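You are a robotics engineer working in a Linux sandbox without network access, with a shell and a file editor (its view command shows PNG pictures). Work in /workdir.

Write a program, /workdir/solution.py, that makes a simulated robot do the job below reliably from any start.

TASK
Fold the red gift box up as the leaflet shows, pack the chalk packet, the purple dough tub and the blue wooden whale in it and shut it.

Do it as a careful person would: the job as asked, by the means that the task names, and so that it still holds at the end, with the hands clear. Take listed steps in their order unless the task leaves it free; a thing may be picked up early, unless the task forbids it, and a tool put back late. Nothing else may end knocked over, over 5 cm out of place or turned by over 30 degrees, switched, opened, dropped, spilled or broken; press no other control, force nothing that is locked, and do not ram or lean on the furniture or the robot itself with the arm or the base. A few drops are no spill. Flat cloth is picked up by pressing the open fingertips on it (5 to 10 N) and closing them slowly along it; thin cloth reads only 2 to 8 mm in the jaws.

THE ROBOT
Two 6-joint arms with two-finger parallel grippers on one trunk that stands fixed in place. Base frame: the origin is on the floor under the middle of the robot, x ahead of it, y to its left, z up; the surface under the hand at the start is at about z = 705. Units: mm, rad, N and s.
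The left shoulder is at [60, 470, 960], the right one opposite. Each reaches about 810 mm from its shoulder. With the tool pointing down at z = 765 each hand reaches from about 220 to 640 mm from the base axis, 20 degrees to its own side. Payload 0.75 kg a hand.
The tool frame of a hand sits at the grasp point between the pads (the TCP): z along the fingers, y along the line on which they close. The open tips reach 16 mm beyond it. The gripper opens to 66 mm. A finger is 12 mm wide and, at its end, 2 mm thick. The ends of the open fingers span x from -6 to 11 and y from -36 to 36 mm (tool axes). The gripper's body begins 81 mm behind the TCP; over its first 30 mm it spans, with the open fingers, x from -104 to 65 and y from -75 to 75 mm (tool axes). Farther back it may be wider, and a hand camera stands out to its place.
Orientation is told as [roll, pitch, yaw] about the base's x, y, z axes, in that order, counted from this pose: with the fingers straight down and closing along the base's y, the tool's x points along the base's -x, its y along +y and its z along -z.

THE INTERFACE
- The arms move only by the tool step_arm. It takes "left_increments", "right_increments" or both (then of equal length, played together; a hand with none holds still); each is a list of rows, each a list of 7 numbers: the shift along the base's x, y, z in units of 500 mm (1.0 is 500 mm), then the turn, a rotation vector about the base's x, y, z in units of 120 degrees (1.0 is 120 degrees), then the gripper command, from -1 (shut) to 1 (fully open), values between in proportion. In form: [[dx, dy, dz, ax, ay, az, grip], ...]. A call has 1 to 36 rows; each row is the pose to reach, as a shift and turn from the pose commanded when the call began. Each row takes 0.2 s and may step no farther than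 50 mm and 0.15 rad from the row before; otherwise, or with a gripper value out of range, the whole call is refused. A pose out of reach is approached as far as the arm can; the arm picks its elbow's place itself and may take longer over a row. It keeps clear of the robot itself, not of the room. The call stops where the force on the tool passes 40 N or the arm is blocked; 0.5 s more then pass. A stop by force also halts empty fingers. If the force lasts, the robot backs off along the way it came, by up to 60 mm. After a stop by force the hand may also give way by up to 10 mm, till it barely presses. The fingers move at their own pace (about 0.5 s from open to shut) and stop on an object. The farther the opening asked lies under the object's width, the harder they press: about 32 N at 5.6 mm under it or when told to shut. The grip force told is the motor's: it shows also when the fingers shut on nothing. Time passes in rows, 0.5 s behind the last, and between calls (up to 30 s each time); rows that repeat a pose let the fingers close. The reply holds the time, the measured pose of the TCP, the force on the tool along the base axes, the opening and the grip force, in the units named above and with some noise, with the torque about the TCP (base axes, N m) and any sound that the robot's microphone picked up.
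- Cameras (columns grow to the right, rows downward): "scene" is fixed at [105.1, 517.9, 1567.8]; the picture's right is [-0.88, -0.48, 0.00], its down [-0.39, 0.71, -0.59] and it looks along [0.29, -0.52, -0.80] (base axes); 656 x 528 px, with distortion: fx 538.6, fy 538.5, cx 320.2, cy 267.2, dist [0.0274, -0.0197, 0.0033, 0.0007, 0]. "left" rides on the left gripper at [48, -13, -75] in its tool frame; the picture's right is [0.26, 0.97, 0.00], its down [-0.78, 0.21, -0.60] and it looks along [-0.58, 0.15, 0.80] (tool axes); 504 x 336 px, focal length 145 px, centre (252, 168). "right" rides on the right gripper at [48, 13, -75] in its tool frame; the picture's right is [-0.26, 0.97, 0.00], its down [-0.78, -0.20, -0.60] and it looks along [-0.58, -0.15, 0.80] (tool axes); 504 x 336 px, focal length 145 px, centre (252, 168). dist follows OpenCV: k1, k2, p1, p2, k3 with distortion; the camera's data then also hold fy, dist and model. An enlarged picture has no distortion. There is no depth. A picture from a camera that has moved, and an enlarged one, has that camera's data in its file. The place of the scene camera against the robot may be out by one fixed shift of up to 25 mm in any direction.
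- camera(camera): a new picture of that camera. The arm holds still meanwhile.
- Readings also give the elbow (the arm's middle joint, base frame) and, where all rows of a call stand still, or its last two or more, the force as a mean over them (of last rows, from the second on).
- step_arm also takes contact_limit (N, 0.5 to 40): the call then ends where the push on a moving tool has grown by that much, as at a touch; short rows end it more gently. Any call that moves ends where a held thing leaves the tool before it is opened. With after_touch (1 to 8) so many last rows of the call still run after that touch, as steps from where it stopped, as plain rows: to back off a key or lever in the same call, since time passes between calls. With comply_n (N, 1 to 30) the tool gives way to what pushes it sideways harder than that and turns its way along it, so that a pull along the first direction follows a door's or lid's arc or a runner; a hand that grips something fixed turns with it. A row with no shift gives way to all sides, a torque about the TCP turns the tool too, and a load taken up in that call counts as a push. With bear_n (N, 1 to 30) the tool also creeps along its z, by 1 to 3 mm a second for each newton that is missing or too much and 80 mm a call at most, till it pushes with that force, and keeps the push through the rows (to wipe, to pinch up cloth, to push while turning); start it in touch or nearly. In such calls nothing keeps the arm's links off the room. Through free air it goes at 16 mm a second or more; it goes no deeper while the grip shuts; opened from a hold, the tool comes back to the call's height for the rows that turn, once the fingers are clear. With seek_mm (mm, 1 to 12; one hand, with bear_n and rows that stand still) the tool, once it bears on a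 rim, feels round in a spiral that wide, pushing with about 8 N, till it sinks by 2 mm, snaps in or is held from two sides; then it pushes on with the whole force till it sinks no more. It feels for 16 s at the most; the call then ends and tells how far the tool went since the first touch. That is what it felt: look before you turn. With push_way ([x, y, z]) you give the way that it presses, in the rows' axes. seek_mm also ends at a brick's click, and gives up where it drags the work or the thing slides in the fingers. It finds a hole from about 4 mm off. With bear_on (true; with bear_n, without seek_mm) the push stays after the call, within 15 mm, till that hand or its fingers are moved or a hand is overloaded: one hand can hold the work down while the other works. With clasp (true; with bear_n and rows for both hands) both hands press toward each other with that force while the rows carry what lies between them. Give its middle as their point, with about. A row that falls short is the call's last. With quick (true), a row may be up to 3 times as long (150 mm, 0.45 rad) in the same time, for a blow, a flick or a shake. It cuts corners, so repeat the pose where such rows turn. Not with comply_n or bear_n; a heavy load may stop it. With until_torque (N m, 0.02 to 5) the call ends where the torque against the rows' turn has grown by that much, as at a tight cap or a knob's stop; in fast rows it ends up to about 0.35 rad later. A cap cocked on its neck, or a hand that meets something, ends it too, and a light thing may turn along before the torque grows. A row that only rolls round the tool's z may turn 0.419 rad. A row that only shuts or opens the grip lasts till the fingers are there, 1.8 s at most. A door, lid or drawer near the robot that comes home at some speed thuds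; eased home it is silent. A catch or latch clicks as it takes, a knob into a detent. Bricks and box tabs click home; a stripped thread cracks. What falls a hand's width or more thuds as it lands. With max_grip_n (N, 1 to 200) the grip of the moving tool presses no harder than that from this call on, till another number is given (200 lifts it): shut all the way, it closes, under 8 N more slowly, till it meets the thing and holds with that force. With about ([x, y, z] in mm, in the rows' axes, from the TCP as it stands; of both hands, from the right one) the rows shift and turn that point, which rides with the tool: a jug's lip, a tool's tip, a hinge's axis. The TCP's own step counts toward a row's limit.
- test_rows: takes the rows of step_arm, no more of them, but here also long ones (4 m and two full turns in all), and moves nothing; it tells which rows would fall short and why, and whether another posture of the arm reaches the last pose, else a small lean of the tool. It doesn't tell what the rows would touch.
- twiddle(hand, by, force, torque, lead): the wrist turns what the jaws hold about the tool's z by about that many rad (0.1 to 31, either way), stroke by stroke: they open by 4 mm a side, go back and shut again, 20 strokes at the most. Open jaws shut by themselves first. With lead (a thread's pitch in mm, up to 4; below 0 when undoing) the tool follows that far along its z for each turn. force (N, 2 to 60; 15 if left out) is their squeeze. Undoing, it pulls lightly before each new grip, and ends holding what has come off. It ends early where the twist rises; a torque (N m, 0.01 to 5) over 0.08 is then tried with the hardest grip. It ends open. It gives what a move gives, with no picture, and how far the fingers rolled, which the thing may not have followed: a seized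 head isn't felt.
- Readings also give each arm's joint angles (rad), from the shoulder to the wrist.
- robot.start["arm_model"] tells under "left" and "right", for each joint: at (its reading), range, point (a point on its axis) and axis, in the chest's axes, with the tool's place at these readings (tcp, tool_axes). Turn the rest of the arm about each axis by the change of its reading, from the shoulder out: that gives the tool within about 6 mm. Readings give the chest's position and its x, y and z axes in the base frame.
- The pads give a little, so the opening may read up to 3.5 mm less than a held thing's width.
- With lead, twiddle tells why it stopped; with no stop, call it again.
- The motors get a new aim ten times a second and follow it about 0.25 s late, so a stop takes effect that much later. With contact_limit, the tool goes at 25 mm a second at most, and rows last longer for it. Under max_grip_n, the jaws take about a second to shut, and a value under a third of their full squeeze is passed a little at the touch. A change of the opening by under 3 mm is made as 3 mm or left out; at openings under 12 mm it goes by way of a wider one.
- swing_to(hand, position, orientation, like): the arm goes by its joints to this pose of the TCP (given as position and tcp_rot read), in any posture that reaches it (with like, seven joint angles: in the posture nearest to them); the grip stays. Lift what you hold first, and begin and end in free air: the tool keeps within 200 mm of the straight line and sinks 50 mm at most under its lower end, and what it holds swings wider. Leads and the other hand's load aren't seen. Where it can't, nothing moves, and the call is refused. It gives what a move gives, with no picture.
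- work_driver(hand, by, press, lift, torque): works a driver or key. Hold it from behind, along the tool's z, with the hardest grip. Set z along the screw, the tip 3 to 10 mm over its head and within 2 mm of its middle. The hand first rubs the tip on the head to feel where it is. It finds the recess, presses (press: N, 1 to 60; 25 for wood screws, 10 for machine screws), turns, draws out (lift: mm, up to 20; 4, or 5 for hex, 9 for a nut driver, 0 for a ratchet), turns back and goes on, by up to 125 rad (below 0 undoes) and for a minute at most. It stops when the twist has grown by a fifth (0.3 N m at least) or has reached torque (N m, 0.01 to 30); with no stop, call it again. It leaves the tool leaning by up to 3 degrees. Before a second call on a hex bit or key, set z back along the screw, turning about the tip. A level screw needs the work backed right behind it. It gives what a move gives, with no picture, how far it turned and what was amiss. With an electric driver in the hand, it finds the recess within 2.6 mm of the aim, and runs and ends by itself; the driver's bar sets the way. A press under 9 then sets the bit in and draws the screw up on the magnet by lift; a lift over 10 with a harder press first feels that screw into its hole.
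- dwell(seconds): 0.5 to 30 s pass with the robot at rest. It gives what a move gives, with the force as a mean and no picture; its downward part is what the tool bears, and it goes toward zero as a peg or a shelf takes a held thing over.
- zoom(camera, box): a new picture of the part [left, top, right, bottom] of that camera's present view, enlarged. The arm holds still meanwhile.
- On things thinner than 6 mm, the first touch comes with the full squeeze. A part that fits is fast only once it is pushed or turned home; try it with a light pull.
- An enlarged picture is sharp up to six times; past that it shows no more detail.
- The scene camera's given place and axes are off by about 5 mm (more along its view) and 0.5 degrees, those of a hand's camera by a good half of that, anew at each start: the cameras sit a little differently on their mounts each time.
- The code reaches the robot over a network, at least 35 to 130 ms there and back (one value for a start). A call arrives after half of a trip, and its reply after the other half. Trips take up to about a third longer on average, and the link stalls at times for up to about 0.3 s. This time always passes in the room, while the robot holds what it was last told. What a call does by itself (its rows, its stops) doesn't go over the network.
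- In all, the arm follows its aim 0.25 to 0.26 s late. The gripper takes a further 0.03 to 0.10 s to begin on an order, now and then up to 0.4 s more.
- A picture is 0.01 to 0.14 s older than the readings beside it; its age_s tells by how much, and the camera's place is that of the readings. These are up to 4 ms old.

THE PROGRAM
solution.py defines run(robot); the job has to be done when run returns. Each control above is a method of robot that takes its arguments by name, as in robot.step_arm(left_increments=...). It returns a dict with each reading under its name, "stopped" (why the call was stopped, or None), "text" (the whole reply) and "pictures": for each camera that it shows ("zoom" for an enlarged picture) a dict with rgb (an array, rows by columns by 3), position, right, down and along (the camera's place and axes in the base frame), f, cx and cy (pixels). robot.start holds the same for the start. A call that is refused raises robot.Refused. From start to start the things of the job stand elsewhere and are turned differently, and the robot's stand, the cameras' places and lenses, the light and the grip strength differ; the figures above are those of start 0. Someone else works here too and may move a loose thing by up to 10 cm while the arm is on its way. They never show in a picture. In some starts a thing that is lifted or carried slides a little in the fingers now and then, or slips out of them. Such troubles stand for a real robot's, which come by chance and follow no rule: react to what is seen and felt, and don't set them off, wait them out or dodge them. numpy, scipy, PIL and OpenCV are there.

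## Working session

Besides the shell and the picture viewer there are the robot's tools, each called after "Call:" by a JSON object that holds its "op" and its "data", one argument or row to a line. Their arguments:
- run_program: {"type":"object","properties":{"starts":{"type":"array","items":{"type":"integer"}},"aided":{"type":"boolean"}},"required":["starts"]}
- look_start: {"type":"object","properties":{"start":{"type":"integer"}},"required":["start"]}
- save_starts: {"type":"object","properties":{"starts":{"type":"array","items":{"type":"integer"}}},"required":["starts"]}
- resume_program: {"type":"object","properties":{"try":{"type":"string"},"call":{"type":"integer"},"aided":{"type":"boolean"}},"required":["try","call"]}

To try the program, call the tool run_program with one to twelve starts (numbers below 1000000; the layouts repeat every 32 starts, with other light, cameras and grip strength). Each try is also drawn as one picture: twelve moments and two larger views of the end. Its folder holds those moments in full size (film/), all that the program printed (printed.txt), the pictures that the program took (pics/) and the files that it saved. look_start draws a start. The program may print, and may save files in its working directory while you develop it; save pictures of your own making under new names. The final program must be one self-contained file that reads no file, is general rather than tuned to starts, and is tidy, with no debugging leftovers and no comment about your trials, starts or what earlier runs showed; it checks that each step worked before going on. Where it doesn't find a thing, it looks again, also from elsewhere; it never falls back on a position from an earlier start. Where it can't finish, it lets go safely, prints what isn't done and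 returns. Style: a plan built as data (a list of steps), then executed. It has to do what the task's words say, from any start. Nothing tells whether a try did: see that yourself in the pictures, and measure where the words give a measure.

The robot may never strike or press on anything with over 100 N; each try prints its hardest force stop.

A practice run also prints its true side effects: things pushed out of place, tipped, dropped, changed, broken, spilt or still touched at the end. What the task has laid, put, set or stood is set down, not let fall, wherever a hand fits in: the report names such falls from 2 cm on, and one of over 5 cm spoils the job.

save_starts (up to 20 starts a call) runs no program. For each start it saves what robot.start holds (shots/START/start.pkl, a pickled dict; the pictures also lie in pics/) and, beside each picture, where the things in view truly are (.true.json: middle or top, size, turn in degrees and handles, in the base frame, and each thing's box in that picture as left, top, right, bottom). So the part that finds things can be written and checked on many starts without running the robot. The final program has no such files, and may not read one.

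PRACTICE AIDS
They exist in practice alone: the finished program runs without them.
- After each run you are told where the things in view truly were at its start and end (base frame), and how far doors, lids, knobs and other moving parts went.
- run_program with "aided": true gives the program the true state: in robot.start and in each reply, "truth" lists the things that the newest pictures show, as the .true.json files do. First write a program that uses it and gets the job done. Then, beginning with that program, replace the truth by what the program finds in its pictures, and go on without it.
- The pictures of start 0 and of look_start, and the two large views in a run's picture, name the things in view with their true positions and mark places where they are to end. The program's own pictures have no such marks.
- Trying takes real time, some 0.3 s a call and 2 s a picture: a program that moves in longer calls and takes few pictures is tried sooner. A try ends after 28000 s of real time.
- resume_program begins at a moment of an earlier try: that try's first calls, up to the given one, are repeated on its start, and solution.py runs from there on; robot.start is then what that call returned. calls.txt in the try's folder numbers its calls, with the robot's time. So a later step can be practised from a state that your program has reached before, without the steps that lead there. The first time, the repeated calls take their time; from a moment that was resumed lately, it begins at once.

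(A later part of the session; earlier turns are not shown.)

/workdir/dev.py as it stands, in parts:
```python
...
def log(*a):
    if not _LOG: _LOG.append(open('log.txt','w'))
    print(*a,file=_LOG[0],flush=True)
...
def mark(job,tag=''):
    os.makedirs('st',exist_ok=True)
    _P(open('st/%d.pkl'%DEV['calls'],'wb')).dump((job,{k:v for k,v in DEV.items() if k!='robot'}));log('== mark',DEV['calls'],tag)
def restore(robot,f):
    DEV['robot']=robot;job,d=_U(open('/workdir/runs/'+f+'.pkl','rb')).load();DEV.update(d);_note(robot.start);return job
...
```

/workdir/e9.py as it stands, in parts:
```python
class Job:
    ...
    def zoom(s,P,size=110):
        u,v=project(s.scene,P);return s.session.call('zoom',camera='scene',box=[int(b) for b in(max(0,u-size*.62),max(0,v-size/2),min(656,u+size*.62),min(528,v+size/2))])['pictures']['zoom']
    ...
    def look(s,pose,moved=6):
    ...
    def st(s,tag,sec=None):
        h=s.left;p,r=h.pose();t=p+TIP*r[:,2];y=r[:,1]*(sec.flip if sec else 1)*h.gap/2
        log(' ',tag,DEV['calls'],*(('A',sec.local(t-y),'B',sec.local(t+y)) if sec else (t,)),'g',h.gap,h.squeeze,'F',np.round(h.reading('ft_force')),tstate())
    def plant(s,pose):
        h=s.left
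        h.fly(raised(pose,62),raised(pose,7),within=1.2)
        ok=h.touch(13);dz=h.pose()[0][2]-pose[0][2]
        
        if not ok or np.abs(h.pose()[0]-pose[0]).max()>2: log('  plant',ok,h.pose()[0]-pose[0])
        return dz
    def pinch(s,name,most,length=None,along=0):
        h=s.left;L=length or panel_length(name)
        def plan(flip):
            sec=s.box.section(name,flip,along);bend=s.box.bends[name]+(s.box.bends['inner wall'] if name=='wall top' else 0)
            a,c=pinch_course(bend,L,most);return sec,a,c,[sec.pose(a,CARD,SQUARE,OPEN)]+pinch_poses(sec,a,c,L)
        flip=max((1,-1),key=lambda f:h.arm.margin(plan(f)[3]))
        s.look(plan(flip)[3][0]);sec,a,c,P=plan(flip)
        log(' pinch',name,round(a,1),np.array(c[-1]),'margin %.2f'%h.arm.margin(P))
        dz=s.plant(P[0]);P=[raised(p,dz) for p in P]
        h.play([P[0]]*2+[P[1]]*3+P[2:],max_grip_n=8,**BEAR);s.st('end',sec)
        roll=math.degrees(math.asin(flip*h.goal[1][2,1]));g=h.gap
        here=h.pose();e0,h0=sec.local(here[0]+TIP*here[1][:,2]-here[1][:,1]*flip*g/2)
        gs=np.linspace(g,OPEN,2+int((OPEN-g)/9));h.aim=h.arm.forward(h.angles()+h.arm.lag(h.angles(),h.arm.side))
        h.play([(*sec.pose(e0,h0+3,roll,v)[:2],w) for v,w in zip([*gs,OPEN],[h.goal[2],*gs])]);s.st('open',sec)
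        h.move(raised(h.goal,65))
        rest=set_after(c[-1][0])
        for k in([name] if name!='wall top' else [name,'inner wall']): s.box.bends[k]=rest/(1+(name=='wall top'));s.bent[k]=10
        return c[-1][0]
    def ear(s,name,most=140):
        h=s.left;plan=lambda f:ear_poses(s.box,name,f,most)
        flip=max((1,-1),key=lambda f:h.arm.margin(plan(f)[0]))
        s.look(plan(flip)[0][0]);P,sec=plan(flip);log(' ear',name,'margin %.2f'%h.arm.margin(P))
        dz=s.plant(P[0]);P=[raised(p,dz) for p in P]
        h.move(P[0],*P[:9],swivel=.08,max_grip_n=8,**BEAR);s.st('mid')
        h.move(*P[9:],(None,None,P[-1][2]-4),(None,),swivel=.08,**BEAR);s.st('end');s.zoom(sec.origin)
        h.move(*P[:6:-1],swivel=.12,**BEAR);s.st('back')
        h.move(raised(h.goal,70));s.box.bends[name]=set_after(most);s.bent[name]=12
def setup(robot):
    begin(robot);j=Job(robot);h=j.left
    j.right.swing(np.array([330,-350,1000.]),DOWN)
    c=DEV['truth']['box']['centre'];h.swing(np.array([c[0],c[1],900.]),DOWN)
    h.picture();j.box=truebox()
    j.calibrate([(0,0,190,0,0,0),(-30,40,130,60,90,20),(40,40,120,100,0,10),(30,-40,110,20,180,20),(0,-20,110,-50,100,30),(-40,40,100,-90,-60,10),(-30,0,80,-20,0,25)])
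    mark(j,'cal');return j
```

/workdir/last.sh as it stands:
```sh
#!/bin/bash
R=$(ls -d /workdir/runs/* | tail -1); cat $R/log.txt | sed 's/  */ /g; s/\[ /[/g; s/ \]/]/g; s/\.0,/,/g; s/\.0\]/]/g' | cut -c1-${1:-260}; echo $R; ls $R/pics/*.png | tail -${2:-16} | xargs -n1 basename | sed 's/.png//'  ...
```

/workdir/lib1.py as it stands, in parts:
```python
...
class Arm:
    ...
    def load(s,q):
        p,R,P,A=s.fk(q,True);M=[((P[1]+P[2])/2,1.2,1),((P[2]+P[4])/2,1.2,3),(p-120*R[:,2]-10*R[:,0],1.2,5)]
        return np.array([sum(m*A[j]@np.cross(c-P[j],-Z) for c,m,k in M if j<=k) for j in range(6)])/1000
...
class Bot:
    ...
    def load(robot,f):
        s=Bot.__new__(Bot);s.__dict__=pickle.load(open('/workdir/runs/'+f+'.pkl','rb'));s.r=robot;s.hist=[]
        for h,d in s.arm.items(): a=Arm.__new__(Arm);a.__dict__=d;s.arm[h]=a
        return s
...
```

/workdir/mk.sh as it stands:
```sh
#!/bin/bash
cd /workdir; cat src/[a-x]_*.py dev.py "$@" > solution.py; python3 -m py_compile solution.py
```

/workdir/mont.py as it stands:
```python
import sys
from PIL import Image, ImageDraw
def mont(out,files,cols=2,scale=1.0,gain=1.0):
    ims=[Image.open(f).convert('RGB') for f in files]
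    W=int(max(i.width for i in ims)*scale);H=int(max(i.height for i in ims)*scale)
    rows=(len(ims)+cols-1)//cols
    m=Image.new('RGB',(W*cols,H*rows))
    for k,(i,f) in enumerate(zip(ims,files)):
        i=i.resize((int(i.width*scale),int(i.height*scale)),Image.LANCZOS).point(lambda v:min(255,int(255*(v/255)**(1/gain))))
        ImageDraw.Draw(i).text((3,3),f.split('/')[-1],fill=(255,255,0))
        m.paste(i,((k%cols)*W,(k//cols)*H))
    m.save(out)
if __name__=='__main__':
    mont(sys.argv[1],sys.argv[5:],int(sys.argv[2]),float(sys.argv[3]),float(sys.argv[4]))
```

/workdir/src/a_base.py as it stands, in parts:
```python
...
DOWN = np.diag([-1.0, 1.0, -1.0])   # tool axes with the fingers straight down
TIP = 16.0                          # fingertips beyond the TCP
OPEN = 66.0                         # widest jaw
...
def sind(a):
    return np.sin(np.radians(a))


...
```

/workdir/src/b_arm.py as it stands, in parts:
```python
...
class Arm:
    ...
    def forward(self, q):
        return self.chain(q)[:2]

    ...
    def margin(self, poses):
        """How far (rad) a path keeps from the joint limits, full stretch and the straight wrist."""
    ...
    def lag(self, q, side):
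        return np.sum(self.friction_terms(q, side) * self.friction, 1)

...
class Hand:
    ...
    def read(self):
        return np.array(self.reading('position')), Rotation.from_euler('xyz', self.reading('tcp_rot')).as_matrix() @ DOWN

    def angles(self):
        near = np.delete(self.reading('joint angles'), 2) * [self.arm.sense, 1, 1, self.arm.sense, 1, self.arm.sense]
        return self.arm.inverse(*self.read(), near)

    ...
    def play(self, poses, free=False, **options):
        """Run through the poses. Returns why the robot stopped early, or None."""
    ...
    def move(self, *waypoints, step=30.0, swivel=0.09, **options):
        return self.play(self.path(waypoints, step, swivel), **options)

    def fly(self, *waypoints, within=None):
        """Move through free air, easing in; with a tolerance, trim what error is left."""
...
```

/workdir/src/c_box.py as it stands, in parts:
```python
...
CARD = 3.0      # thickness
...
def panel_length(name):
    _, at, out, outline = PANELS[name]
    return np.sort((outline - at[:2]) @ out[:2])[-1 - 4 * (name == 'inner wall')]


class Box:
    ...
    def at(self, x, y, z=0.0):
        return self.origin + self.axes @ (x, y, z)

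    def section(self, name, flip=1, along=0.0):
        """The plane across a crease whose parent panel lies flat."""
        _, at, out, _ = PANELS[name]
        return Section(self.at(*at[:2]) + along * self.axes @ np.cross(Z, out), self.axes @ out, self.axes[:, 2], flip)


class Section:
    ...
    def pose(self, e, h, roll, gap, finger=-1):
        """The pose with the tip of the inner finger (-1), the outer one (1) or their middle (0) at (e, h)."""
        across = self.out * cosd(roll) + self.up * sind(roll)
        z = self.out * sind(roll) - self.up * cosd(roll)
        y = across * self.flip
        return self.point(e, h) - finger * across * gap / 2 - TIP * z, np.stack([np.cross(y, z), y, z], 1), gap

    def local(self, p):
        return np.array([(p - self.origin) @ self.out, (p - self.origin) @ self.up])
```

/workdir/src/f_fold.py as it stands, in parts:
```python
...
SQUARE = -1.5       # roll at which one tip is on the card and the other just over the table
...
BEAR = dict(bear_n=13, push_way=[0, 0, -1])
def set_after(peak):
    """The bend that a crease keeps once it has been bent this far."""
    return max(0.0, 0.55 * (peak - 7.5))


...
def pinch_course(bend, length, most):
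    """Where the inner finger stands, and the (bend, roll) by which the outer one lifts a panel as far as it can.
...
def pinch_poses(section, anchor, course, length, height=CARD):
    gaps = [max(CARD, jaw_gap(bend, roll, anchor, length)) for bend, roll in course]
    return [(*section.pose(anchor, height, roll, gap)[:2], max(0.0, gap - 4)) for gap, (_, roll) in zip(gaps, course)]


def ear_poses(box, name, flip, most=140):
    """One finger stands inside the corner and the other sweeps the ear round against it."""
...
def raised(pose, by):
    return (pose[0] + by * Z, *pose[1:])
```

View /workdir/start0/pics/000_scene.png

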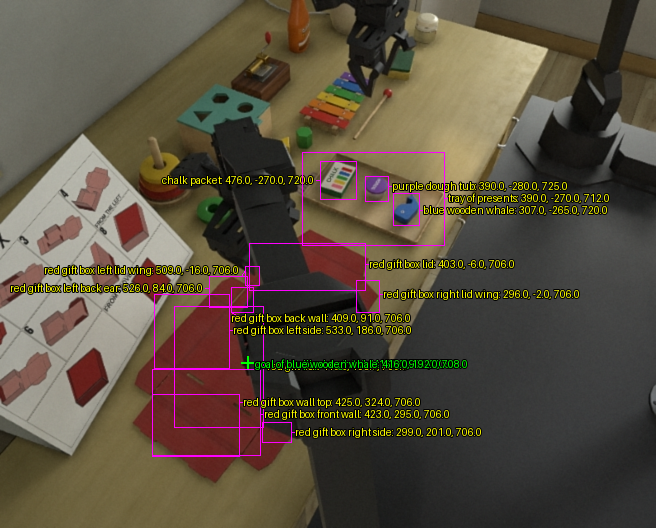

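```bash
cd /workdir && ls runs; ls v | head -80; ls shots/21 shots/21/pics; cat shots/21/pics/*scene.true.json | python3 -c "
import json,sys
d=json.load(sys.stdin)
for t in (d if isinstance(d,list) else d.get('things',d)): print(json.dumps(t)[:420])"
```

```text
003_start2
004_start0
004_start1
005_start7
006_start14
007_start1
008_start1
009_start1
010_start1
011_start18
012_start21
013_start21
014_start21
015_start21
016_start21
017_start21
018_start21
a.png
b.png
f0.png
f1.png
f10.png
f11.png
f12.png
f13.png
f14.png
f15.png
f16.png
f17.png
f18.png
f19.png
f2.png
f3.png
f4.png
f5.png
f6.png
f7.png
f8.png
f9.png
m0.png
m1.png
shots/21:
pics
start.pkl

shots/21/pics:
000_left.json
000_left.png
000_left.true.json
000_right.json
000_right.png
000_right.true.json
000_scene.json
000_scene.png
000_scene.true.json
{"name": "red gift box", "centre": [464.0, 389.0, 706.0], "size": [183.0, 153.0, 3.0], "yaw": 176.0, "tilt": 0, "foot_top_z": [705.0, 708.0], "box": [211, 301, 369, 417]}
{"name": "chalk packet", "centre": [569.0, -102.0, 720.0], "size": [85.0, 50.0, 20.0], "yaw": -81.0, "tilt": 0, "foot_top_z": [710.0, 730.0], "box": [356, 165, 391, 197]}
{"name": "red gift box inside", "top": [464.0, 388.0, 708.0], "size": [156.0, 116.0], "yaw": 176.0}
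{"name": "purple dough tub", "centre": [484.0, -118.0, 725.0], "size": [49.0, 49.0, 30.0], "yaw": -86.0, "tilt": 0, "foot_top_z": [710.0, 740.0], "box": [402, 174, 426, 197]}
{"name": "blue wooden whale", "centre": [400.0, -109.0, 720.0], "size": [71.0, 38.0, 20.0], "yaw": -94.0, "tilt": 0, "foot_top_z": [710.0, 730.0], "box": [435, 188, 462, 216]}
{"name": "tray of presents", "centre": [483.0, -108.0, 712.0], "size": [160.0, 270.0, 14.0], "yaw": -86.0, "tilt": 0, "foot_top_z": [705.0, 719.0], "box": [338, 161, 485, 232]}
{"name": "red gift box lid", "centre": [451.0, 191.0, 706.0], "moves": "turns", "axis": [-1.0, 0.07, 0.0], "pivot": [456.0, 262.0, 706.0], "now": 0.0, "shut_open": [90.0, 0.0], "box": [294, 243, 424, 327]}
{"name": "red gift box right lid wing", "centre": [344.0, 195.0, 706.0], "handles": [[328.0, 184.0, 706.0]], "moves": "turns", "axis": [0.07, 1.0, 0.0], "pivot": [364.0, 196.0, 706.0], "now": 0.0, "shut_open": [90.0, 0.0], "box": [384, 280, 440, 327]}
{"name": "red gift box back wall", "centre": [457.0, 287.0, 706.0], "moves": "turns", "axis": [-1.0, 0.07, 0.0], "pivot": [459.0, 313.0, 706.0], "now": -0.0, "shut_open": [90.0, 0.0], "box": [274, 284, 385, 347]}
{"name": "red gift box lid flap", "centre": [444.0, 98.0, 706.0], "handles": [[443.0, 84.0, 706.0]], "moves": "turns", "axis": [-1.0, 0.07, 0.0], "pivot": [446.0, 119.0, 706.0], "now": 0.0, "shut_open": [90.0, 0.0], "box": [342, 235, 425, 276]}
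{"name": "red gift box right back ear", "centre": [341.0, 296.0, 706.0], "handles": [[343.0, 274.0, 706.0]], "moves": "turns", "axis": [-1.0, 0.07, 0.0], "pivot": [342.0, 324.0, 706.0], "now": 0.0, "shut_open": [90.0, 0.0], "box": [369, 326, 407, 362]}
{"name": "red gift box left lid wing", "centre": [557.0, 180.0, 706.0], "handles": [[571.0, 167.0, 706.0]], "moves": "turns", "axis": [-0.07, -1.0, 0.0], "pivot": [538.0, 185.0, 706.0], "now": 0.0, "shut_open": [90.0, 0.0], "box": [291, 242, 337, 284]}
{"name": "red gift box left back ear", "centre": [574.0, 280.0, 706.0], "handles": [[562.0, 259.0, 706.0]], "moves": "turns", "axis": [-1.0, 0.07, 0.0], "pivot": [577.0, 308.0, 706.0], "now": 0.0, "shut_open": [90.0, 0.0], "box": [250, 275, 292, 302]}
{"name": "red gift box right side", "centre": [348.0, 397.0, 706.0], "moves": "turns", "axis": [0.07, 1.0, 0.0], "pivot": [373.0, 396.0, 706.0], "now": 0.0, "shut_open": [90.0, 0.0], "box": [312, 349, 397, 434]}
{"name": "middle birch drawer", "centre": [481.0, -178.0, 591.0], "handles": [[300.0, -178.0, 610.0]], "moves": "slides", "axis": [-1.0, 0.0, 0.0], "now": 0.0, "shut_open": [0.0, 304.0], "box": [444, 198, 511, 316]}
{"name": "blue cylinder block", "centre": [708.0, -93.0, 724.0], "size": [34.0, 34.0, 38.0], "yaw": -73.0, "tilt": 0, "foot_top_z": [705.0, 743.0], "box": [308, 153, 323, 175]}
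```

```bash
cd /workdir && ls runs/003_start2 runs/003_start2/pics runs/017_start21 runs/017_start21/pics runs/017_start21/film; cat runs/017_start21/printed.txt | head -30; cat runs/017_start21/log.txt
```

```text
runs/003_start2:
calls.txt
film
film.png
pics
printed.txt
solution.py

runs/003_start2/pics:
000_left.json
000_left.png
000_right.json
000_right.png
000_scene.json
000_scene.png
002_scene.json
002_scene.png
003_zoom.json
003_zoom.png
004_zoom.json
004_zoom.png
005_zoom.json
005_zoom.png
006_zoom.json
006_zoom.png
007_zoom.json
007_zoom.png
008_zoom.json
008_zoom.png
009_zoom.json
009_zoom.png
010_zoom.json
010_zoom.png

runs/017_start21:
calls.txt
film
film.png
log.txt
looks
pics
printed.txt
solution.py
st

runs/017_start21/film:
00_0s.png
01_16s.png
02_36s.png
03_49s.png
04_67s.png
05_81s.png
06_100s.png
07_114s.png
08_138s.png
09_154s.png
10_183s.png
11_196s.png

runs/017_start21/pics:
021_left.json
021_left.png
025_left.json
025_left.png
037_left.json
037_left.png
048_left.json
048_left.png
061_left.json
061_left.png
065_left.json
065_left.png
079_left.json
079_left.png
091_left.json
091_left.png
105_left.json
105_left.png
116_left.json
116_left.png
130_left.json
130_left.png
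look 20 0.69 [13.3 -0.6  0.5] -0.2 |  @464,389,706 y176 t0
 pinch right side -10.5 [48.  39.2] margin 0.39
  end 24 A [-9.7  4.7] B [33.2 39.4] g 55.2 3.9 F [-5.  2. 15.] rs=49 @464,389,706 y176 t0
  open 25 A [-9.1  4.4] B [41.6 45.4] g 65.2 0.0 F [ 2. -0.  5.] rs=20 @465,389,706 y176 t0
look 29 0.69 [13.  -1.2  0.3] -0.3 rs=22~3 | rs=20 @465,389,707 y176 t0
 pinch right side -14.8 [83.3 47. ] margin 0.27
  end 32 A [-12.    5.3] B [19.5 39.5] g 46.5 3.7 F [-5.  2. 14.] rs=82 @465,389,706 y176 t0
  open 33 A [-11.6   4.8] B [32.6 52.1] g 64.7 0.1 F [3. 0. 5.] rs=40 @469,388,706 y176 t0
look 37 0.69 [13.3 -0.8  0.7] -0.3 rs=40~2 | rs=40 @469,388,706 y176 t0
 pinch right side -23.2 [140.  47.] margin 0.18
  end 42 A [-21.    5.1] B [-12.3  14.6] g 12.9 5.6 F [-5.  2. 14.] rbe=-2 rfe=-2 rs=136 @469,388,706 y176 t0
  open 43 A [-21.2   4.7] B [23.7 51.6] g 65.0 0.1 F [ 3. -1.  5.] rbe=-1 rfe=-1 rs=70 @471,387,706 y176 t0
look 47 0.50 [12.2 -1.8  0.2] -0.1 rs=73~4 | rbe=-1 rfe=-1 rs=70 @471,387,706 y176 t0
== mark 47 
look 50 0.68 [13.5 -1.2  0.2] -0.2 rs=70~2 | rbe=-1 rfe=-1 rs=70 @471,387,706 y176 t0
  press 47 8 57 A [-121.1    5. ] B [-90.8  28.5] g 38.4 0.0 F [ 3.  0. 11.] rbe=-1 rfe=-1 rs=70 @472,387,706 y176 t0
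  slid 58 A [-120.4    5.1] B [-90.1  28.6] g 38.4 0.0 F [ 3. -0.  7.] rbe=-1 rfe=-1 rs=70 @471,387,706 y176 t0
  up 59 A [-114.7   13.4] B [-84.5  38.8] g 39.5 0.1 F [ 2. -0. -1.] rbe=-1 rfe=-1 rs=70 @470,387,707 y176 t0
look 62 0.67 [13.1 -1.2 -0.2] -0.1 rs=70~2 | rbe=-1 rfe=-1 rs=70 @470,387,707 y176 t0
  press 25 25 67 A [-121.9    4.7] B [-89.   19.6] g 36.1 0.1 F [-7.  2. 24.] rbe=-1 rfe=-1 rs=70 @471,387,706 y176 t0
  slid 68 A [-122.1    4.7] B [-89.9  18.9] g 35.3 0.0 F [-14.   3.  30.] rbe=-1 rfe=-1 rs=70 @471,387,706 y176 t0
  up 69 A [-115.6    8.6] B [-79.6  25.6] g 39.8 0.1 F [ 3. -0. -2.] rbe=-1 rfe=-1 rs=70 @470,387,707 y176 t0
look 72 0.67 [13.3 -1.  -0.2] -0.0 rs=70~2 | rbe=-1 rfe=-1 rs=70 @470,387,707 y176 t0
  press 35 15 78 A [-122.7    5.1] B [-91.1  26.4] g 38.1 0.1 F [ 3. -1. 15.] rbe=-1 rfe=-1 rs=70 @471,387,706 y176 t0
  slid 79 A [-123.2    5.1] B [-92.2  26.1] g 37.5 0.0 F [-5.  0. 19.] rbe=-1 rfe=-1 rs=70 @471,387,706 y176 t0
  up 80 A [-115.3   13.7] B [-82.5  37.2] g 40.3 0.0 F [ 4. -1. -2.] rbe=-1 rfe=-1 rs=69 @470,387,706 y176 t0
look 83 0.69 [13.1 -1.   0. ] -0.2 rs=70~2 | rbe=-1 rfe=-1 rs=69 @470,387,706 y176 t0
  press 47 15 88 A [-122.     5.1] B [-91.3  29. ] g 38.9 0.1 F [ 6. -1. 15.] rbe=-1 rfe=-1 rs=69 @470,387,706 y176 t0
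  slid 89 A [-122.     5.1] B [-91.   28.6] g 38.9 0.0 F [ 0. -0. 18.] rbe=-1 rfe=-1 rs=69 @470,387,706 y176 t0
  up 90 A [-114.4    9.9] B [-83.3  36. ] g 40.6 0.1 F [-1. -0. -1.] rbe=-1 rfe=-1 rs=69 @469,388,706 y176 t0
look 93 0.70 [13.2 -0.9  0.1] -0.2 rs=70~2 | rbe=-1 rfe=-1 rs=69 @469,388,706 y176 t0
  press 35 25 100 A [-121.2    4.9] B [-91.6  25.1] g 35.8 0.0 F [-6.  0. 23.] rbe=-1 rfe=-1 rs=69 @469,388,706 y176 t0
  slid 101 A [-121.5    4.9] B [-92.9  24.6] g 34.7 0.1 F [-11.   2.  29.] rbe=-1 rfe=-1 rs=69 @469,388,706 y176 t0
  up 102 A [-115.2    5.4] B [-82.9  28.7] g 39.8 0.0 F [ 5. -0. -2.] rbe=-1 rfe=-1 rs=69 @467,388,707 y176 t0
look 105 0.68 [13.4 -0.8  0. ] -0.2 rs=69~2 | rbe=-1 rfe=-1 rs=69 @467,388,707 y176 t0
  press 47 25 112 A [-122.7    5.2] B [-92.   29.5] g 39.2 0.1 F [ 2.  0. 12.] rbe=-1 rfe=-1 rs=69 @468,388,706 y176 t0
  slid 113 A [-122.6    5.1] B [-93.1  27.4] g 37.0 0.1 F [-1.  1. 27.] rbe=-1 rfe=-1 rs=69 @468,388,706 y176 t0
  up 114 A [-116.1    5.6] B [-85.   30.7] g 40.0 0.2 F [ 4. -1.  0.] rbe=-1 rfe=-1 rs=69 @462,389,706 y176 t0
```

```bash
cd /workdir && python3 mont.py v/a.png 3 0.75 1.3 runs/003_start2/pics/00[3-9]_zoom.png runs/003_start2/pics/010_zoom.png && python3 -c "
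from PIL import Image
print(Image.open('v/a.png').size)"
```

```text
(1476, 1185)
```

View /workdir/v/a.png

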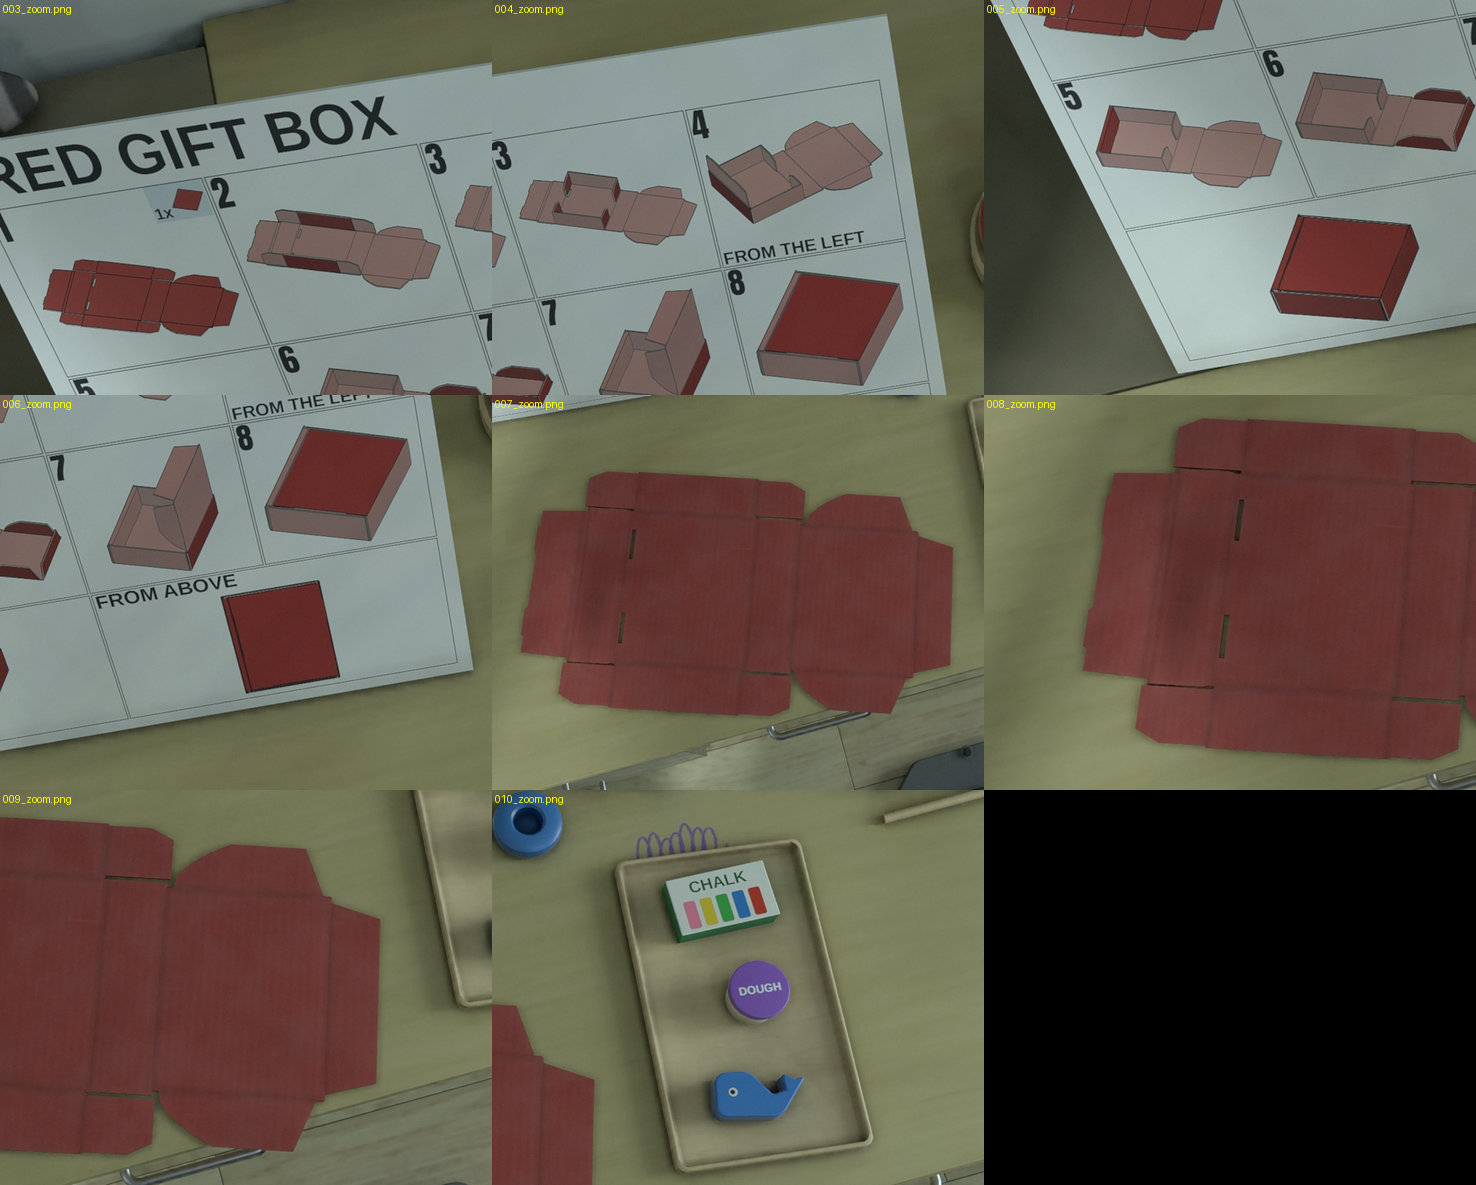

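```bash
cd /workdir && python3 - <<'E'
s=open('e9.py').read()
a=s.index("        dz=s.plant(P[0]);P=[raised(p,dz) for p in P]\n        h.play([P[0]]*2+[P[1]]*3")
b=s.index("        rest=set_after(c[-1][0])")
s=s[:a]+'''        dz=s.plant(P[0])-PRESS;P=[raised(p,dz+2.5*sind(r)) for p,r in zip(P,[0]+[r for _,r in c])]
        h.play([P[0]]*2+[P[1]]*3+P[2:],max_grip_n=8);s.st('end',sec)
        roll=c[-1][1];g=h.gap
        here=h.pose();e0,h0=sec.local(here[0]+TIP*here[1][:,2]-here[1][:,1]*flip*g/2)
        gs=np.linspace(g,OPEN,2+int((OPEN-g)/9))
        h.play([(*sec.pose(e0,h0+1,roll,v)[:2],w) for v,w in zip([g,*gs,OPEN],[h.goal[2],h.goal[2],*gs])]);s.st('open',sec)
        h.move(raised(h.goal,65))
'''+s[b:]
a=s.index("        dz=s.plant(P[0]);P=[raised(p,dz) for p in P]\n        h.move(P[0],*P[:9]")
b=s.index("def setup")
s=s[:a]+'''        dz=s.plant(P[0])-PRESS;P=[raised(p,dz) for p in P]
        h.move(P[0],*P[:9],swivel=.08,max_grip_n=8);s.st('mid');s.zoom(sec.origin);s.st('mid')
        h.move(*P[9:],(None,None,P[-1][2]-4),(None,),swivel=.08);s.zoom(sec.origin);s.st('end')
        h.move(*P[:6:-1],swivel=.12);s.st('back')
        h.move(raised(h.goal,70));s.box.bends[name]=set_after(most);s.bent[name]=12
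'''+s[b:]
s='PRESS=4\n'+s
open('e9.py','w').write(s)
E
cat > r.py <<'E'
def run(robot):
    j=restore(robot,'017_start21/st/47');h=j.left
    for k in range(3): j.pinch('left side',140)
    j.look((j.box.at(0,0),DOWN));mark(j,'sides')
    j.ear('right front ear')
    j.look((j.box.at(0,0),DOWN));mark(j,'ear')
E
./mk.sh e9.py r.py
```

```text
(no output)
```

Call:
{"op": "resume_program", "data": {
  "try": "017_start21",
  "call": 47,
  "aided": true
}}

```text
start 21: the program ran to its end; ended at 184 s after 46 calls; force stops 0; side effects: none; picture: runs/019_start21/film.png
truly, at the start (base frame, mm): red gift box middle [464.0, 389.0, 706.0], turned 176.0 degrees; chalk packet middle [569.0, -102.0, 720.0], turned -81.0 degrees; red gift box inside top [464.0, 388.0, 708.0], turned 176.0 degrees; purple dough tub middle [484.0, -118.0, 725.0], turned -86.0 degrees; blue wooden whale middle [400.0, -109.0, 720.0], turned -94.0 degrees; tray of presents middle [483.0, -108.0, 712.0], turned -86.0 degrees; red gift box lid middle [451.0, 191.0, 706.0], turned to 0.0 degrees (shut 90.0, open 0.0); red gift box right lid wing middle [344.0, 195.0, 706.0], turned to 0.0 degrees (shut 90.0, open 0.0); red gift box back wall middle [457.0, 287.0, 706.0], turned to -0.0 degrees (shut 90.0, open 0.0); red gift box lid flap middle [444.0, 98.0, 706.0], turned to 0.0 degrees (shut 90.0, open 0.0); red gift box right back ear middle [341.0, 296.0, 706.0], turned to 0.0 degrees (shut 90.0, open 0.0); red gift box left lid wing middle [557.0, 180.0, 706.0], turned to 0.0 degrees (shut 90.0, open 0.0); red gift box left back ear middle [574.0, 280.0, 706.0], turned to 0.0 degrees (shut 90.0, open 0.0); red gift box right side middle [348.0, 397.0, 706.0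], turned to 0.0 degrees (shut 90.0, open 0.0); middle birch drawer middle [481.0, -178.0, 591.0], slid to 0.0 (shut 0.0, open 304.0); blue cylinder block middle [708.0, -93.0, 724.0], turned -73.0 degrees
truly, at the end (base frame, mm): red gift box middle [446.0, 373.0, 707.0], turned 179.0 degrees; chalk packet middle [569.0, -102.0, 720.0], turned -81.0 degrees; red gift box inside top [446.0, 372.0, 708.0], turned 179.0 degrees; purple dough tub middle [484.0, -118.0, 725.0], turned -86.0 degrees; blue wooden whale middle [400.0, -109.0, 720.0], turned -94.0 degrees; red gift box right front ear middle [372.0, 462.0, 740.0], turned to 61.8 degrees (shut 90.0, open 0.0); red gift box right side middle [345.0, 376.0, 730.0], turned to 68.2 degrees (shut 90.0, open 0.0); red gift box front wall middle [449.0, 476.0, 707.0], turned to 0.2 degrees (shut 90.0, open 0.0); red gift box left side middle [564.0, 370.0, 707.0], turned to 0.9 degrees (shut 90.0, open 0.0); red gift box wall top middle [450.0, 504.0, 707.0], turned to -0.0 degrees (shut 90.0, open 0.0); red gift box back wall middle [444.0, 271.0, 707.0], turned to -0.0 degrees (shut 90.0, open 0.0); red gift box left front ear middle [566.0, 473.0, 707.0], turned to 0.1 degrees (shut 90.0, open 0.0); red gift box right back ear middle [342.0, 274.0, 730.0], turned to -1.3 degrees (shut 90.0, open 0.0); red gift box inner wall middle [450.0, 533.0, 707.0], turned to -0.0 degrees (shut 90.0, open 0.0); red gift box left back ear middle [561.0, 269.0, 707.0], turned to 0.2 degrees (shut 90.0, open 0.0); red gift box lid middle [441.0, 174.0, 706.0], turned to 0.0 degrees (shut 90.0, open 0.0)
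truly, parts that move: red gift box lid turns from 90 (shut) to 0 (open) degrees: 0 at the start, -0.1 to 0 on the way, 0 at the end; red gift box right lid wing turns from 90 (shut) to 0 (open) degrees: 0 at the start, 0 to 0 on the way, 0 at the end; red gift box back wall turns from 90 (shut) to 0 (open) degrees: -0 at the start, -0.1 to -0 on the way, -0 at the end; red gift box lid flap turns from 90 (shut) to 0 (open) degrees: 0 at the start, 0 to 0 on the way, 0 at the end; red gift box right back ear turns from 90 (shut) to 0 (open) degrees: 0 at the start, -1.3 to 0 on the way, -1.3 at the end; red gift box left lid wing turns from 90 (shut) to 0 (open) degrees: 0 at the start, 0 to 0 on the way, 0 at the end; red gift box left back ear turns from 90 (shut) to 0 (open) degrees: 0 at the start, 0 to 0.2 on the way, 0.2 at the end; red gift box right side turns from 90 (shut) to 0 (open) degrees: 0 at the start, 0 to 84.8 on the way, 68.2 at the end
```

```bash
cd /workdir && ./last.sh
```

```text
look 50 0.69 [13.2 -1.3 -0.2] -0.2 rs=69~3 | rbe=-1 rs=70 @471,387,706 y176 t0
 pinch left side -10.5 [48. 39.2] margin 0.10
 plant True [3.5 -1.5 1.8]
 end 55 A [-12.3 6.1] B [30.3 40.2] g 54.6 0.2 F [3. -1. -1.] rs=69 @466,389,706 y176 t0
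 open 56 A [-15.9 8.5] B [35.5 49.5] g 65.8 0.1 F [-0. -0. -2.] rs=69 @465,389,706 y176 t0
look 60 0.70 [12.8 -0.7 -0.4] 0.0 rs=69~3 ls=2~3 | rbe=-1 rs=69 @465,389,706 y176 t0
 pinch left side -10.6 [48.9 39.1] margin 0.09
 end 65 A [-11.3 6.5] B [30.6 39.8] g 53.5 0.2 F [2. 0. -2.] rbe=-1 rs=69 @463,388,707 y176 t0
 open 66 A [-13.8 10.] B [38.2 50.9] g 66.1 0.0 F [-0. -1. -3.] rs=69 @463,388,706 y176 t0
look 70 0.71 [12.6 -0.9 -0.2] -0.0 rs=69~2 ls=1~3 | rbe=-1 rs=69 @463,388,706 y176 t0
 pinch left side -10.5 [48.5 39.2] margin 0.09
 plant True [2.3 -0.2 1.7]
 end 75 A [-12.6 6.2] B [29.6 39.6] g 53.8 0.1 F [2. 0. -2.] rbe=-1 rs=69 @458,388,706 y176 t0
 open 76 A [-16.9 7.6] B [34.6 48.] g 65.5 0.0 F [1. -1. -1.] rbe=-1 rs=69 @458,388,706 y176 t0
look 80 0.57 [12.9 -1.3 -0.3] -0.2 rs=69~1 ls=2~1 | rbe=-1 rfe=-1 rs=69 @458,388,706 y176 t0
== mark 80 sides
look 82 0.58 [13.3 -2. -0.4] 0.1 rs=69~1 ls=1~1 | rbe=-1 rfe=-1 rs=69 @458,388,706 y176 t0
 ear right front ear margin 0.69
 mid 85 [409.1 454.6 710.5] g 42.3 0.2 F [-2. -0. 8.] rbe=-1 rfe=81 rs=85 @458,388,706 y176 t0
 mid 86 [409.1 454.6 710.5] g 42.3 0.2 F [-2. -0. 8.] rbe=-1 rfe=82 rs=85 @458,388,706 y176 t0
 end 88 [400.9 437.8 708.9] g 3.9 0.7 F [2. -1. 3.] rbe=-1 rfe=113 rs=70 @447,377,707 y178 t0
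 back 89 [403.2 453. 710.6] g 46.5 1.1 F [0. -2. 5.] rbe=-1 rfe=62 rs=68 @447,373,706 y179 t0
look 93 0.58 [13.1 -0.7 -0.5] -0.2 rs=69~2 ls=1~1 rfe=61~4 | rbe=-1 rfe=62 rs=68 @446,373,707 y179 t0
== mark 93 ear
/workdir/runs/019_start21
063_left 067_left 080_left 093_left 105_left 108_left 113_zoom 115_zoom 121_left 
```

```bash
cd /workdir && R=runs/019_start21/pics; python3 mont.py v/a.png 2 1 1.5 $R/113_zoom.png $R/115_zoom.png $R/108_left.png $R/121_left.png; grep -n "step_arm" runs/019_start21/calls.txt | sed -n 30,36p | cut -c1-250
```

```text
48:48 91.4 s step_arm
51:51 96.6 s step_arm
52:52 97.6 s step_arm
53:53 98.6 s step_arm
54:54 103.0 s step_arm
55:55 109.6 s step_arm
56:56 111.2 s step_arm
```

View /workdir/v/a.png

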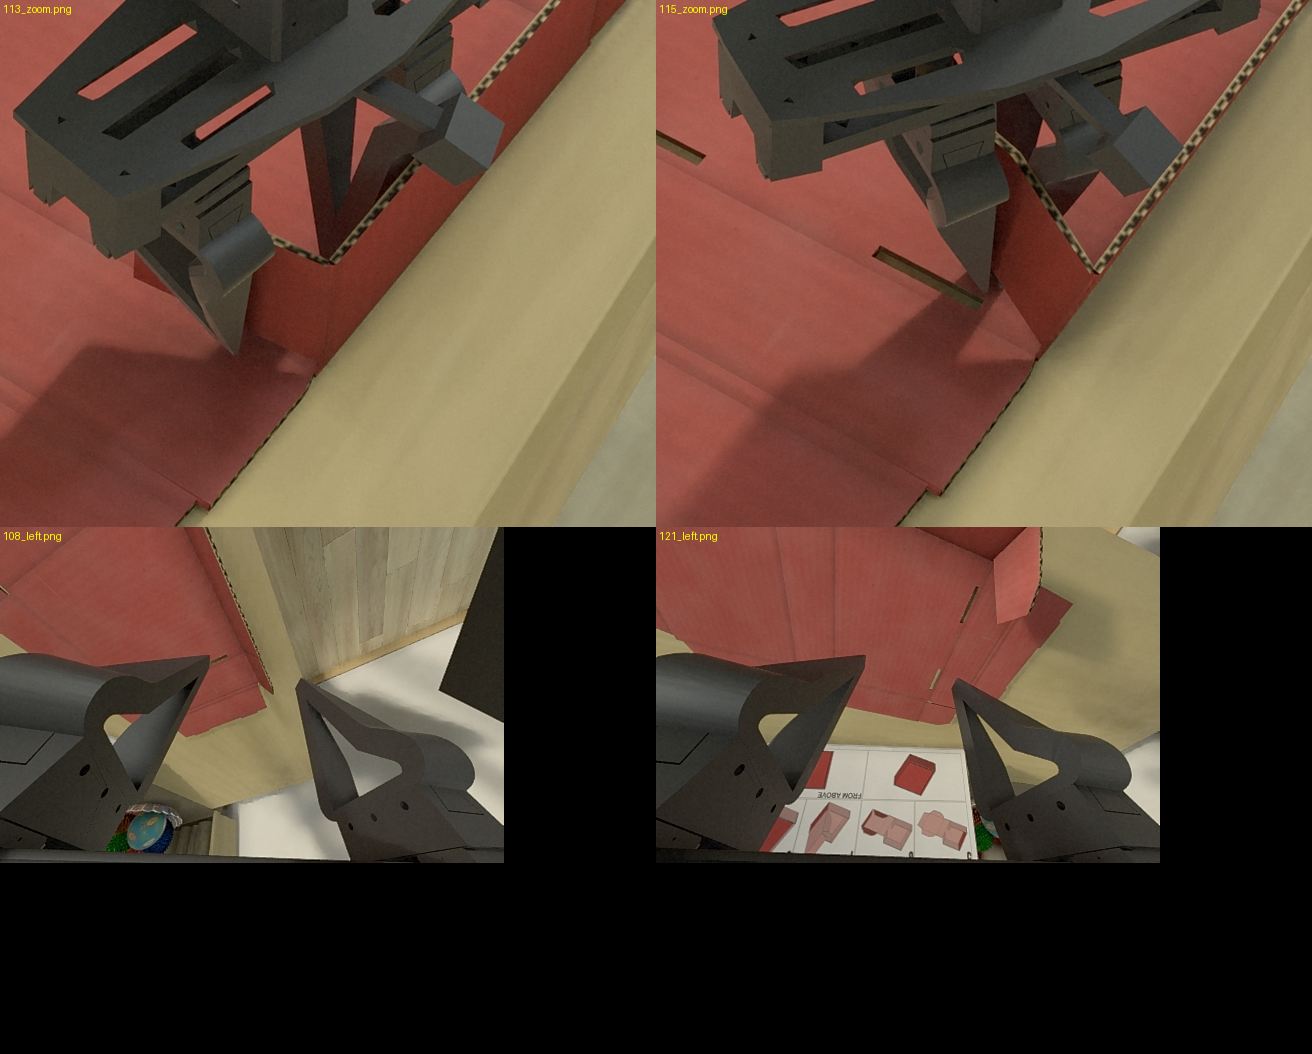

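```bash
cd /workdir && python3 - <<'E'
s=open('e9.py').read()
a=s.index("    def plant(s,pose):")
b=s.index("def setup")
s=s[:a]+'''    def plant(s,pose):
        h=s.left
        h.fly(raised(pose,62),raised(pose,4),within=1.2)
        e=h.pose()[0]-raised(pose,4)[0]
        if np.abs(e).max()>1.5: log('  plant',e)
    def ease(s):
        h=s.left;h.play([h.goal]*4,bear_n=1,push_way=[0,0,-1])
        h.aim=h.arm.forward(h.angles()+h.arm.lag(h.angles(),h.arm.side))
    def pinch(s,name,most,length=None,along=0):
        h=s.left;L=length or panel_length(name)
        def plan(flip):
            sec=s.box.section(name,flip,along);bend=s.box.bends[name]+(s.box.bends['inner wall'] if name=='wall top' else 0)
            a,c=pinch_course(bend,L,most);return sec,a,c,[sec.pose(a,CARD,SQUARE,OPEN)]+pinch_poses(sec,a,c,L)
        flip=max((1,-1),key=lambda f:h.arm.margin(plan(f)[3]))
        s.look(plan(flip)[3][0]);sec,a,c,P=plan(flip)
        log(' pinch',name,round(a,1),np.array(c[-1]),'margin %.2f'%h.arm.margin(P))
        s.plant(P[0])
        h.play([P[0]]*4+[P[1]]*3+P[2:],max_grip_n=8,**BEAR);s.st('end',sec)
        s.ease();s.st('eased',sec)
        roll=c[-1][1];g=h.gap
        here=h.pose();e0,h0=sec.local(here[0]+TIP*here[1][:,2]-here[1][:,1]*flip*g/2)
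        gs=np.linspace(g,OPEN,2+int((OPEN-g)/9))
        h.play([(*sec.pose(e0,h0+2,roll,v)[:2],w) for v,w in zip([*gs,OPEN],[h.goal[2],*gs])]);s.st('open',sec)
        h.move(raised(h.goal,65))
        rest=set_after(c[-1][0])
        for k in([name] if name!='wall top' else [name,'inner wall']): s.box.bends[k]=rest/(1+(name=='wall top'));s.bent[k]=10
        return c[-1][0]
    def ear(s,name,most=140):
        h=s.left;plan=lambda f:ear_poses(s.box,name,f,most)
        flip=max((1,-1),key=lambda f:h.arm.margin(plan(f)[0]))
        s.look(plan(flip)[0][0]);P,sec=plan(flip);log(' ear',name,'margin %.2f'%h.arm.margin(P))
        s.plant(P[0])
        h.move(P[0],P[0],P[0],*P,(None,None,P[-1][2]-4),(None,),swivel=.08,max_grip_n=8,**BEAR);s.zoom(sec.origin);s.st('end')
        s.ease()
        h.move(*[raised(p,1) for p in P[:6:-1]],swivel=.12);s.st('back')
        h.move(raised(h.goal,70));s.box.bends[name]=set_after(most);s.bent[name]=12
'''+s[b:]
open('e9.py','w').write(s)
E
cat > r.py <<'E'
def run(robot):
    j=restore(robot,'017_start21/st/47');h=j.left
    for k in range(3): j.pinch('left side',140)
    j.look((j.box.at(0,0),DOWN));mark(j,'sides')
    for n in('right front','left front','left back','right back'): j.ear(n+' ear')
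    j.look((j.box.at(0,0),DOWN));mark(j,'ear')
E
./mk.sh e9.py r.py
```

```text
(no output)
```

Call:
{"op": "resume_program", "data": {
  "try": "017_start21",
  "call": 47,
  "aided": true
}}

```text
start 21: the program ran to its end; ended at 233 s after 76 calls; force stops 0; side effects: none; picture: runs/020_start21/film.png
truly, at the start (base frame, mm): red gift box middle [464.0, 389.0, 706.0], turned 176.0 degrees; chalk packet middle [569.0, -102.0, 720.0], turned -81.0 degrees; red gift box inside top [464.0, 388.0, 708.0], turned 176.0 degrees; purple dough tub middle [484.0, -118.0, 725.0], turned -86.0 degrees; blue wooden whale middle [400.0, -109.0, 720.0], turned -94.0 degrees; tray of presents middle [483.0, -108.0, 712.0], turned -86.0 degrees; red gift box lid middle [451.0, 191.0, 706.0], turned to 0.0 degrees (shut 90.0, open 0.0); red gift box right lid wing middle [344.0, 195.0, 706.0], turned to 0.0 degrees (shut 90.0, open 0.0); red gift box back wall middle [457.0, 287.0, 706.0], turned to -0.0 degrees (shut 90.0, open 0.0); red gift box lid flap middle [444.0, 98.0, 706.0], turned to 0.0 degrees (shut 90.0, open 0.0); red gift box right back ear middle [341.0, 296.0, 706.0], turned to 0.0 degrees (shut 90.0, open 0.0); red gift box left lid wing middle [557.0, 180.0, 706.0], turned to 0.0 degrees (shut 90.0, open 0.0); red gift box left back ear middle [574.0, 280.0, 706.0], turned to 0.0 degrees (shut 90.0, open 0.0); red gift box right side middle [348.0, 397.0, 706.0], turned to 0.0 degrees (shut 90.0, open 0.0); middle birch drawer middle [481.0, -178.0, 591.0], slid to 0.0 (shut 0.0, open 304.0); blue cylinder block middle [708.0, -93.0, 724.0], turned -73.0 degrees
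truly, at the end (base frame, mm): red gift box middle [457.0, 391.0, 706.0], turned -179.0 degrees; chalk packet middle [569.0, -102.0, 720.0], turned -81.0 degrees; red gift box inside top [457.0, 389.0, 708.0], turned -179.0 degrees; purple dough tub middle [484.0, -118.0, 725.0], turned -86.0 degrees; blue wooden whale middle [400.0, -109.0, 720.0], turned -94.0 degrees; red gift box right back ear middle [383.0, 311.0, 741.0], turned to 78.9 degrees (shut 90.0, open 0.0); red gift box right side middle [355.0, 389.0, 730.0], turned to 67.2 degrees (shut 90.0, open 0.0); red gift box right front ear middle [380.0, 470.0, 741.0], turned to 75.9 degrees (shut 90.0, open 0.0); red gift box back wall middle [459.0, 289.0, 707.0], turned to 0.0 degrees (shut 90.0, open 0.0); red gift box left side middle [574.0, 393.0, 707.0], turned to 0.2 degrees (shut 90.0, open 0.0); red gift box front wall middle [455.0, 493.0, 707.0], turned to 0.1 degrees (shut 90.0, open 0.0); red gift box wall top middle [454.0, 522.0, 707.0], turned to 0.0 degrees (shut 90.0, open 0.0); red gift box left back ear middle [576.0, 292.0, 707.0], turned to 0.2 degrees (shut 90.0, open 0.0); red gift box left front ear middle [572.0, 496.0, 707.0], turned to 0.2 degrees (shut 90.0, open 0.0); red gift box inner wall middle [453.0, 550.0, 707.0], turned to -0.0 degrees (shut 90.0, open 0.0); red gift box lid middle [461.0, 192.0, 707.0], turned to -0.0 degrees (shut 90.0, open 0.0)
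truly, parts that move: red gift box lid turns from 90 (shut) to 0 (open) degrees: 0 at the start, -0.1 to 0 on the way, -0 at the end; red gift box right lid wing turns from 90 (shut) to 0 (open) degrees: 0 at the start, 0 to 0.1 on the way, 0.1 at the end; red gift box back wall turns from 90 (shut) to 0 (open) degrees: -0 at the start, -0 to 0.2 on the way, 0 at the end; red gift box lid flap turns from 90 (shut) to 0 (open) degrees: 0 at the start, 0 to 0 on the way, 0 at the end; red gift box right back ear turns from 90 (shut) to 0 (open) degrees: 0 at the start, -1.3 to 144.2 on the way, 78.9 at the end; red gift box left lid wing turns from 90 (shut) to 0 (open) degrees: 0 at the start, 0 to 0.2 on the way, 0.2 at the end; red gift box left back ear turns from 90 (shut) to 0 (open) degrees: 0 at the start, 0 to 0.2 on the way, 0.2 at the end; red gift box right side turns from 90 (shut) to 0 (open) degrees: 0 at the start, 0 to 69.6 on the way, 67.2 at the end
```

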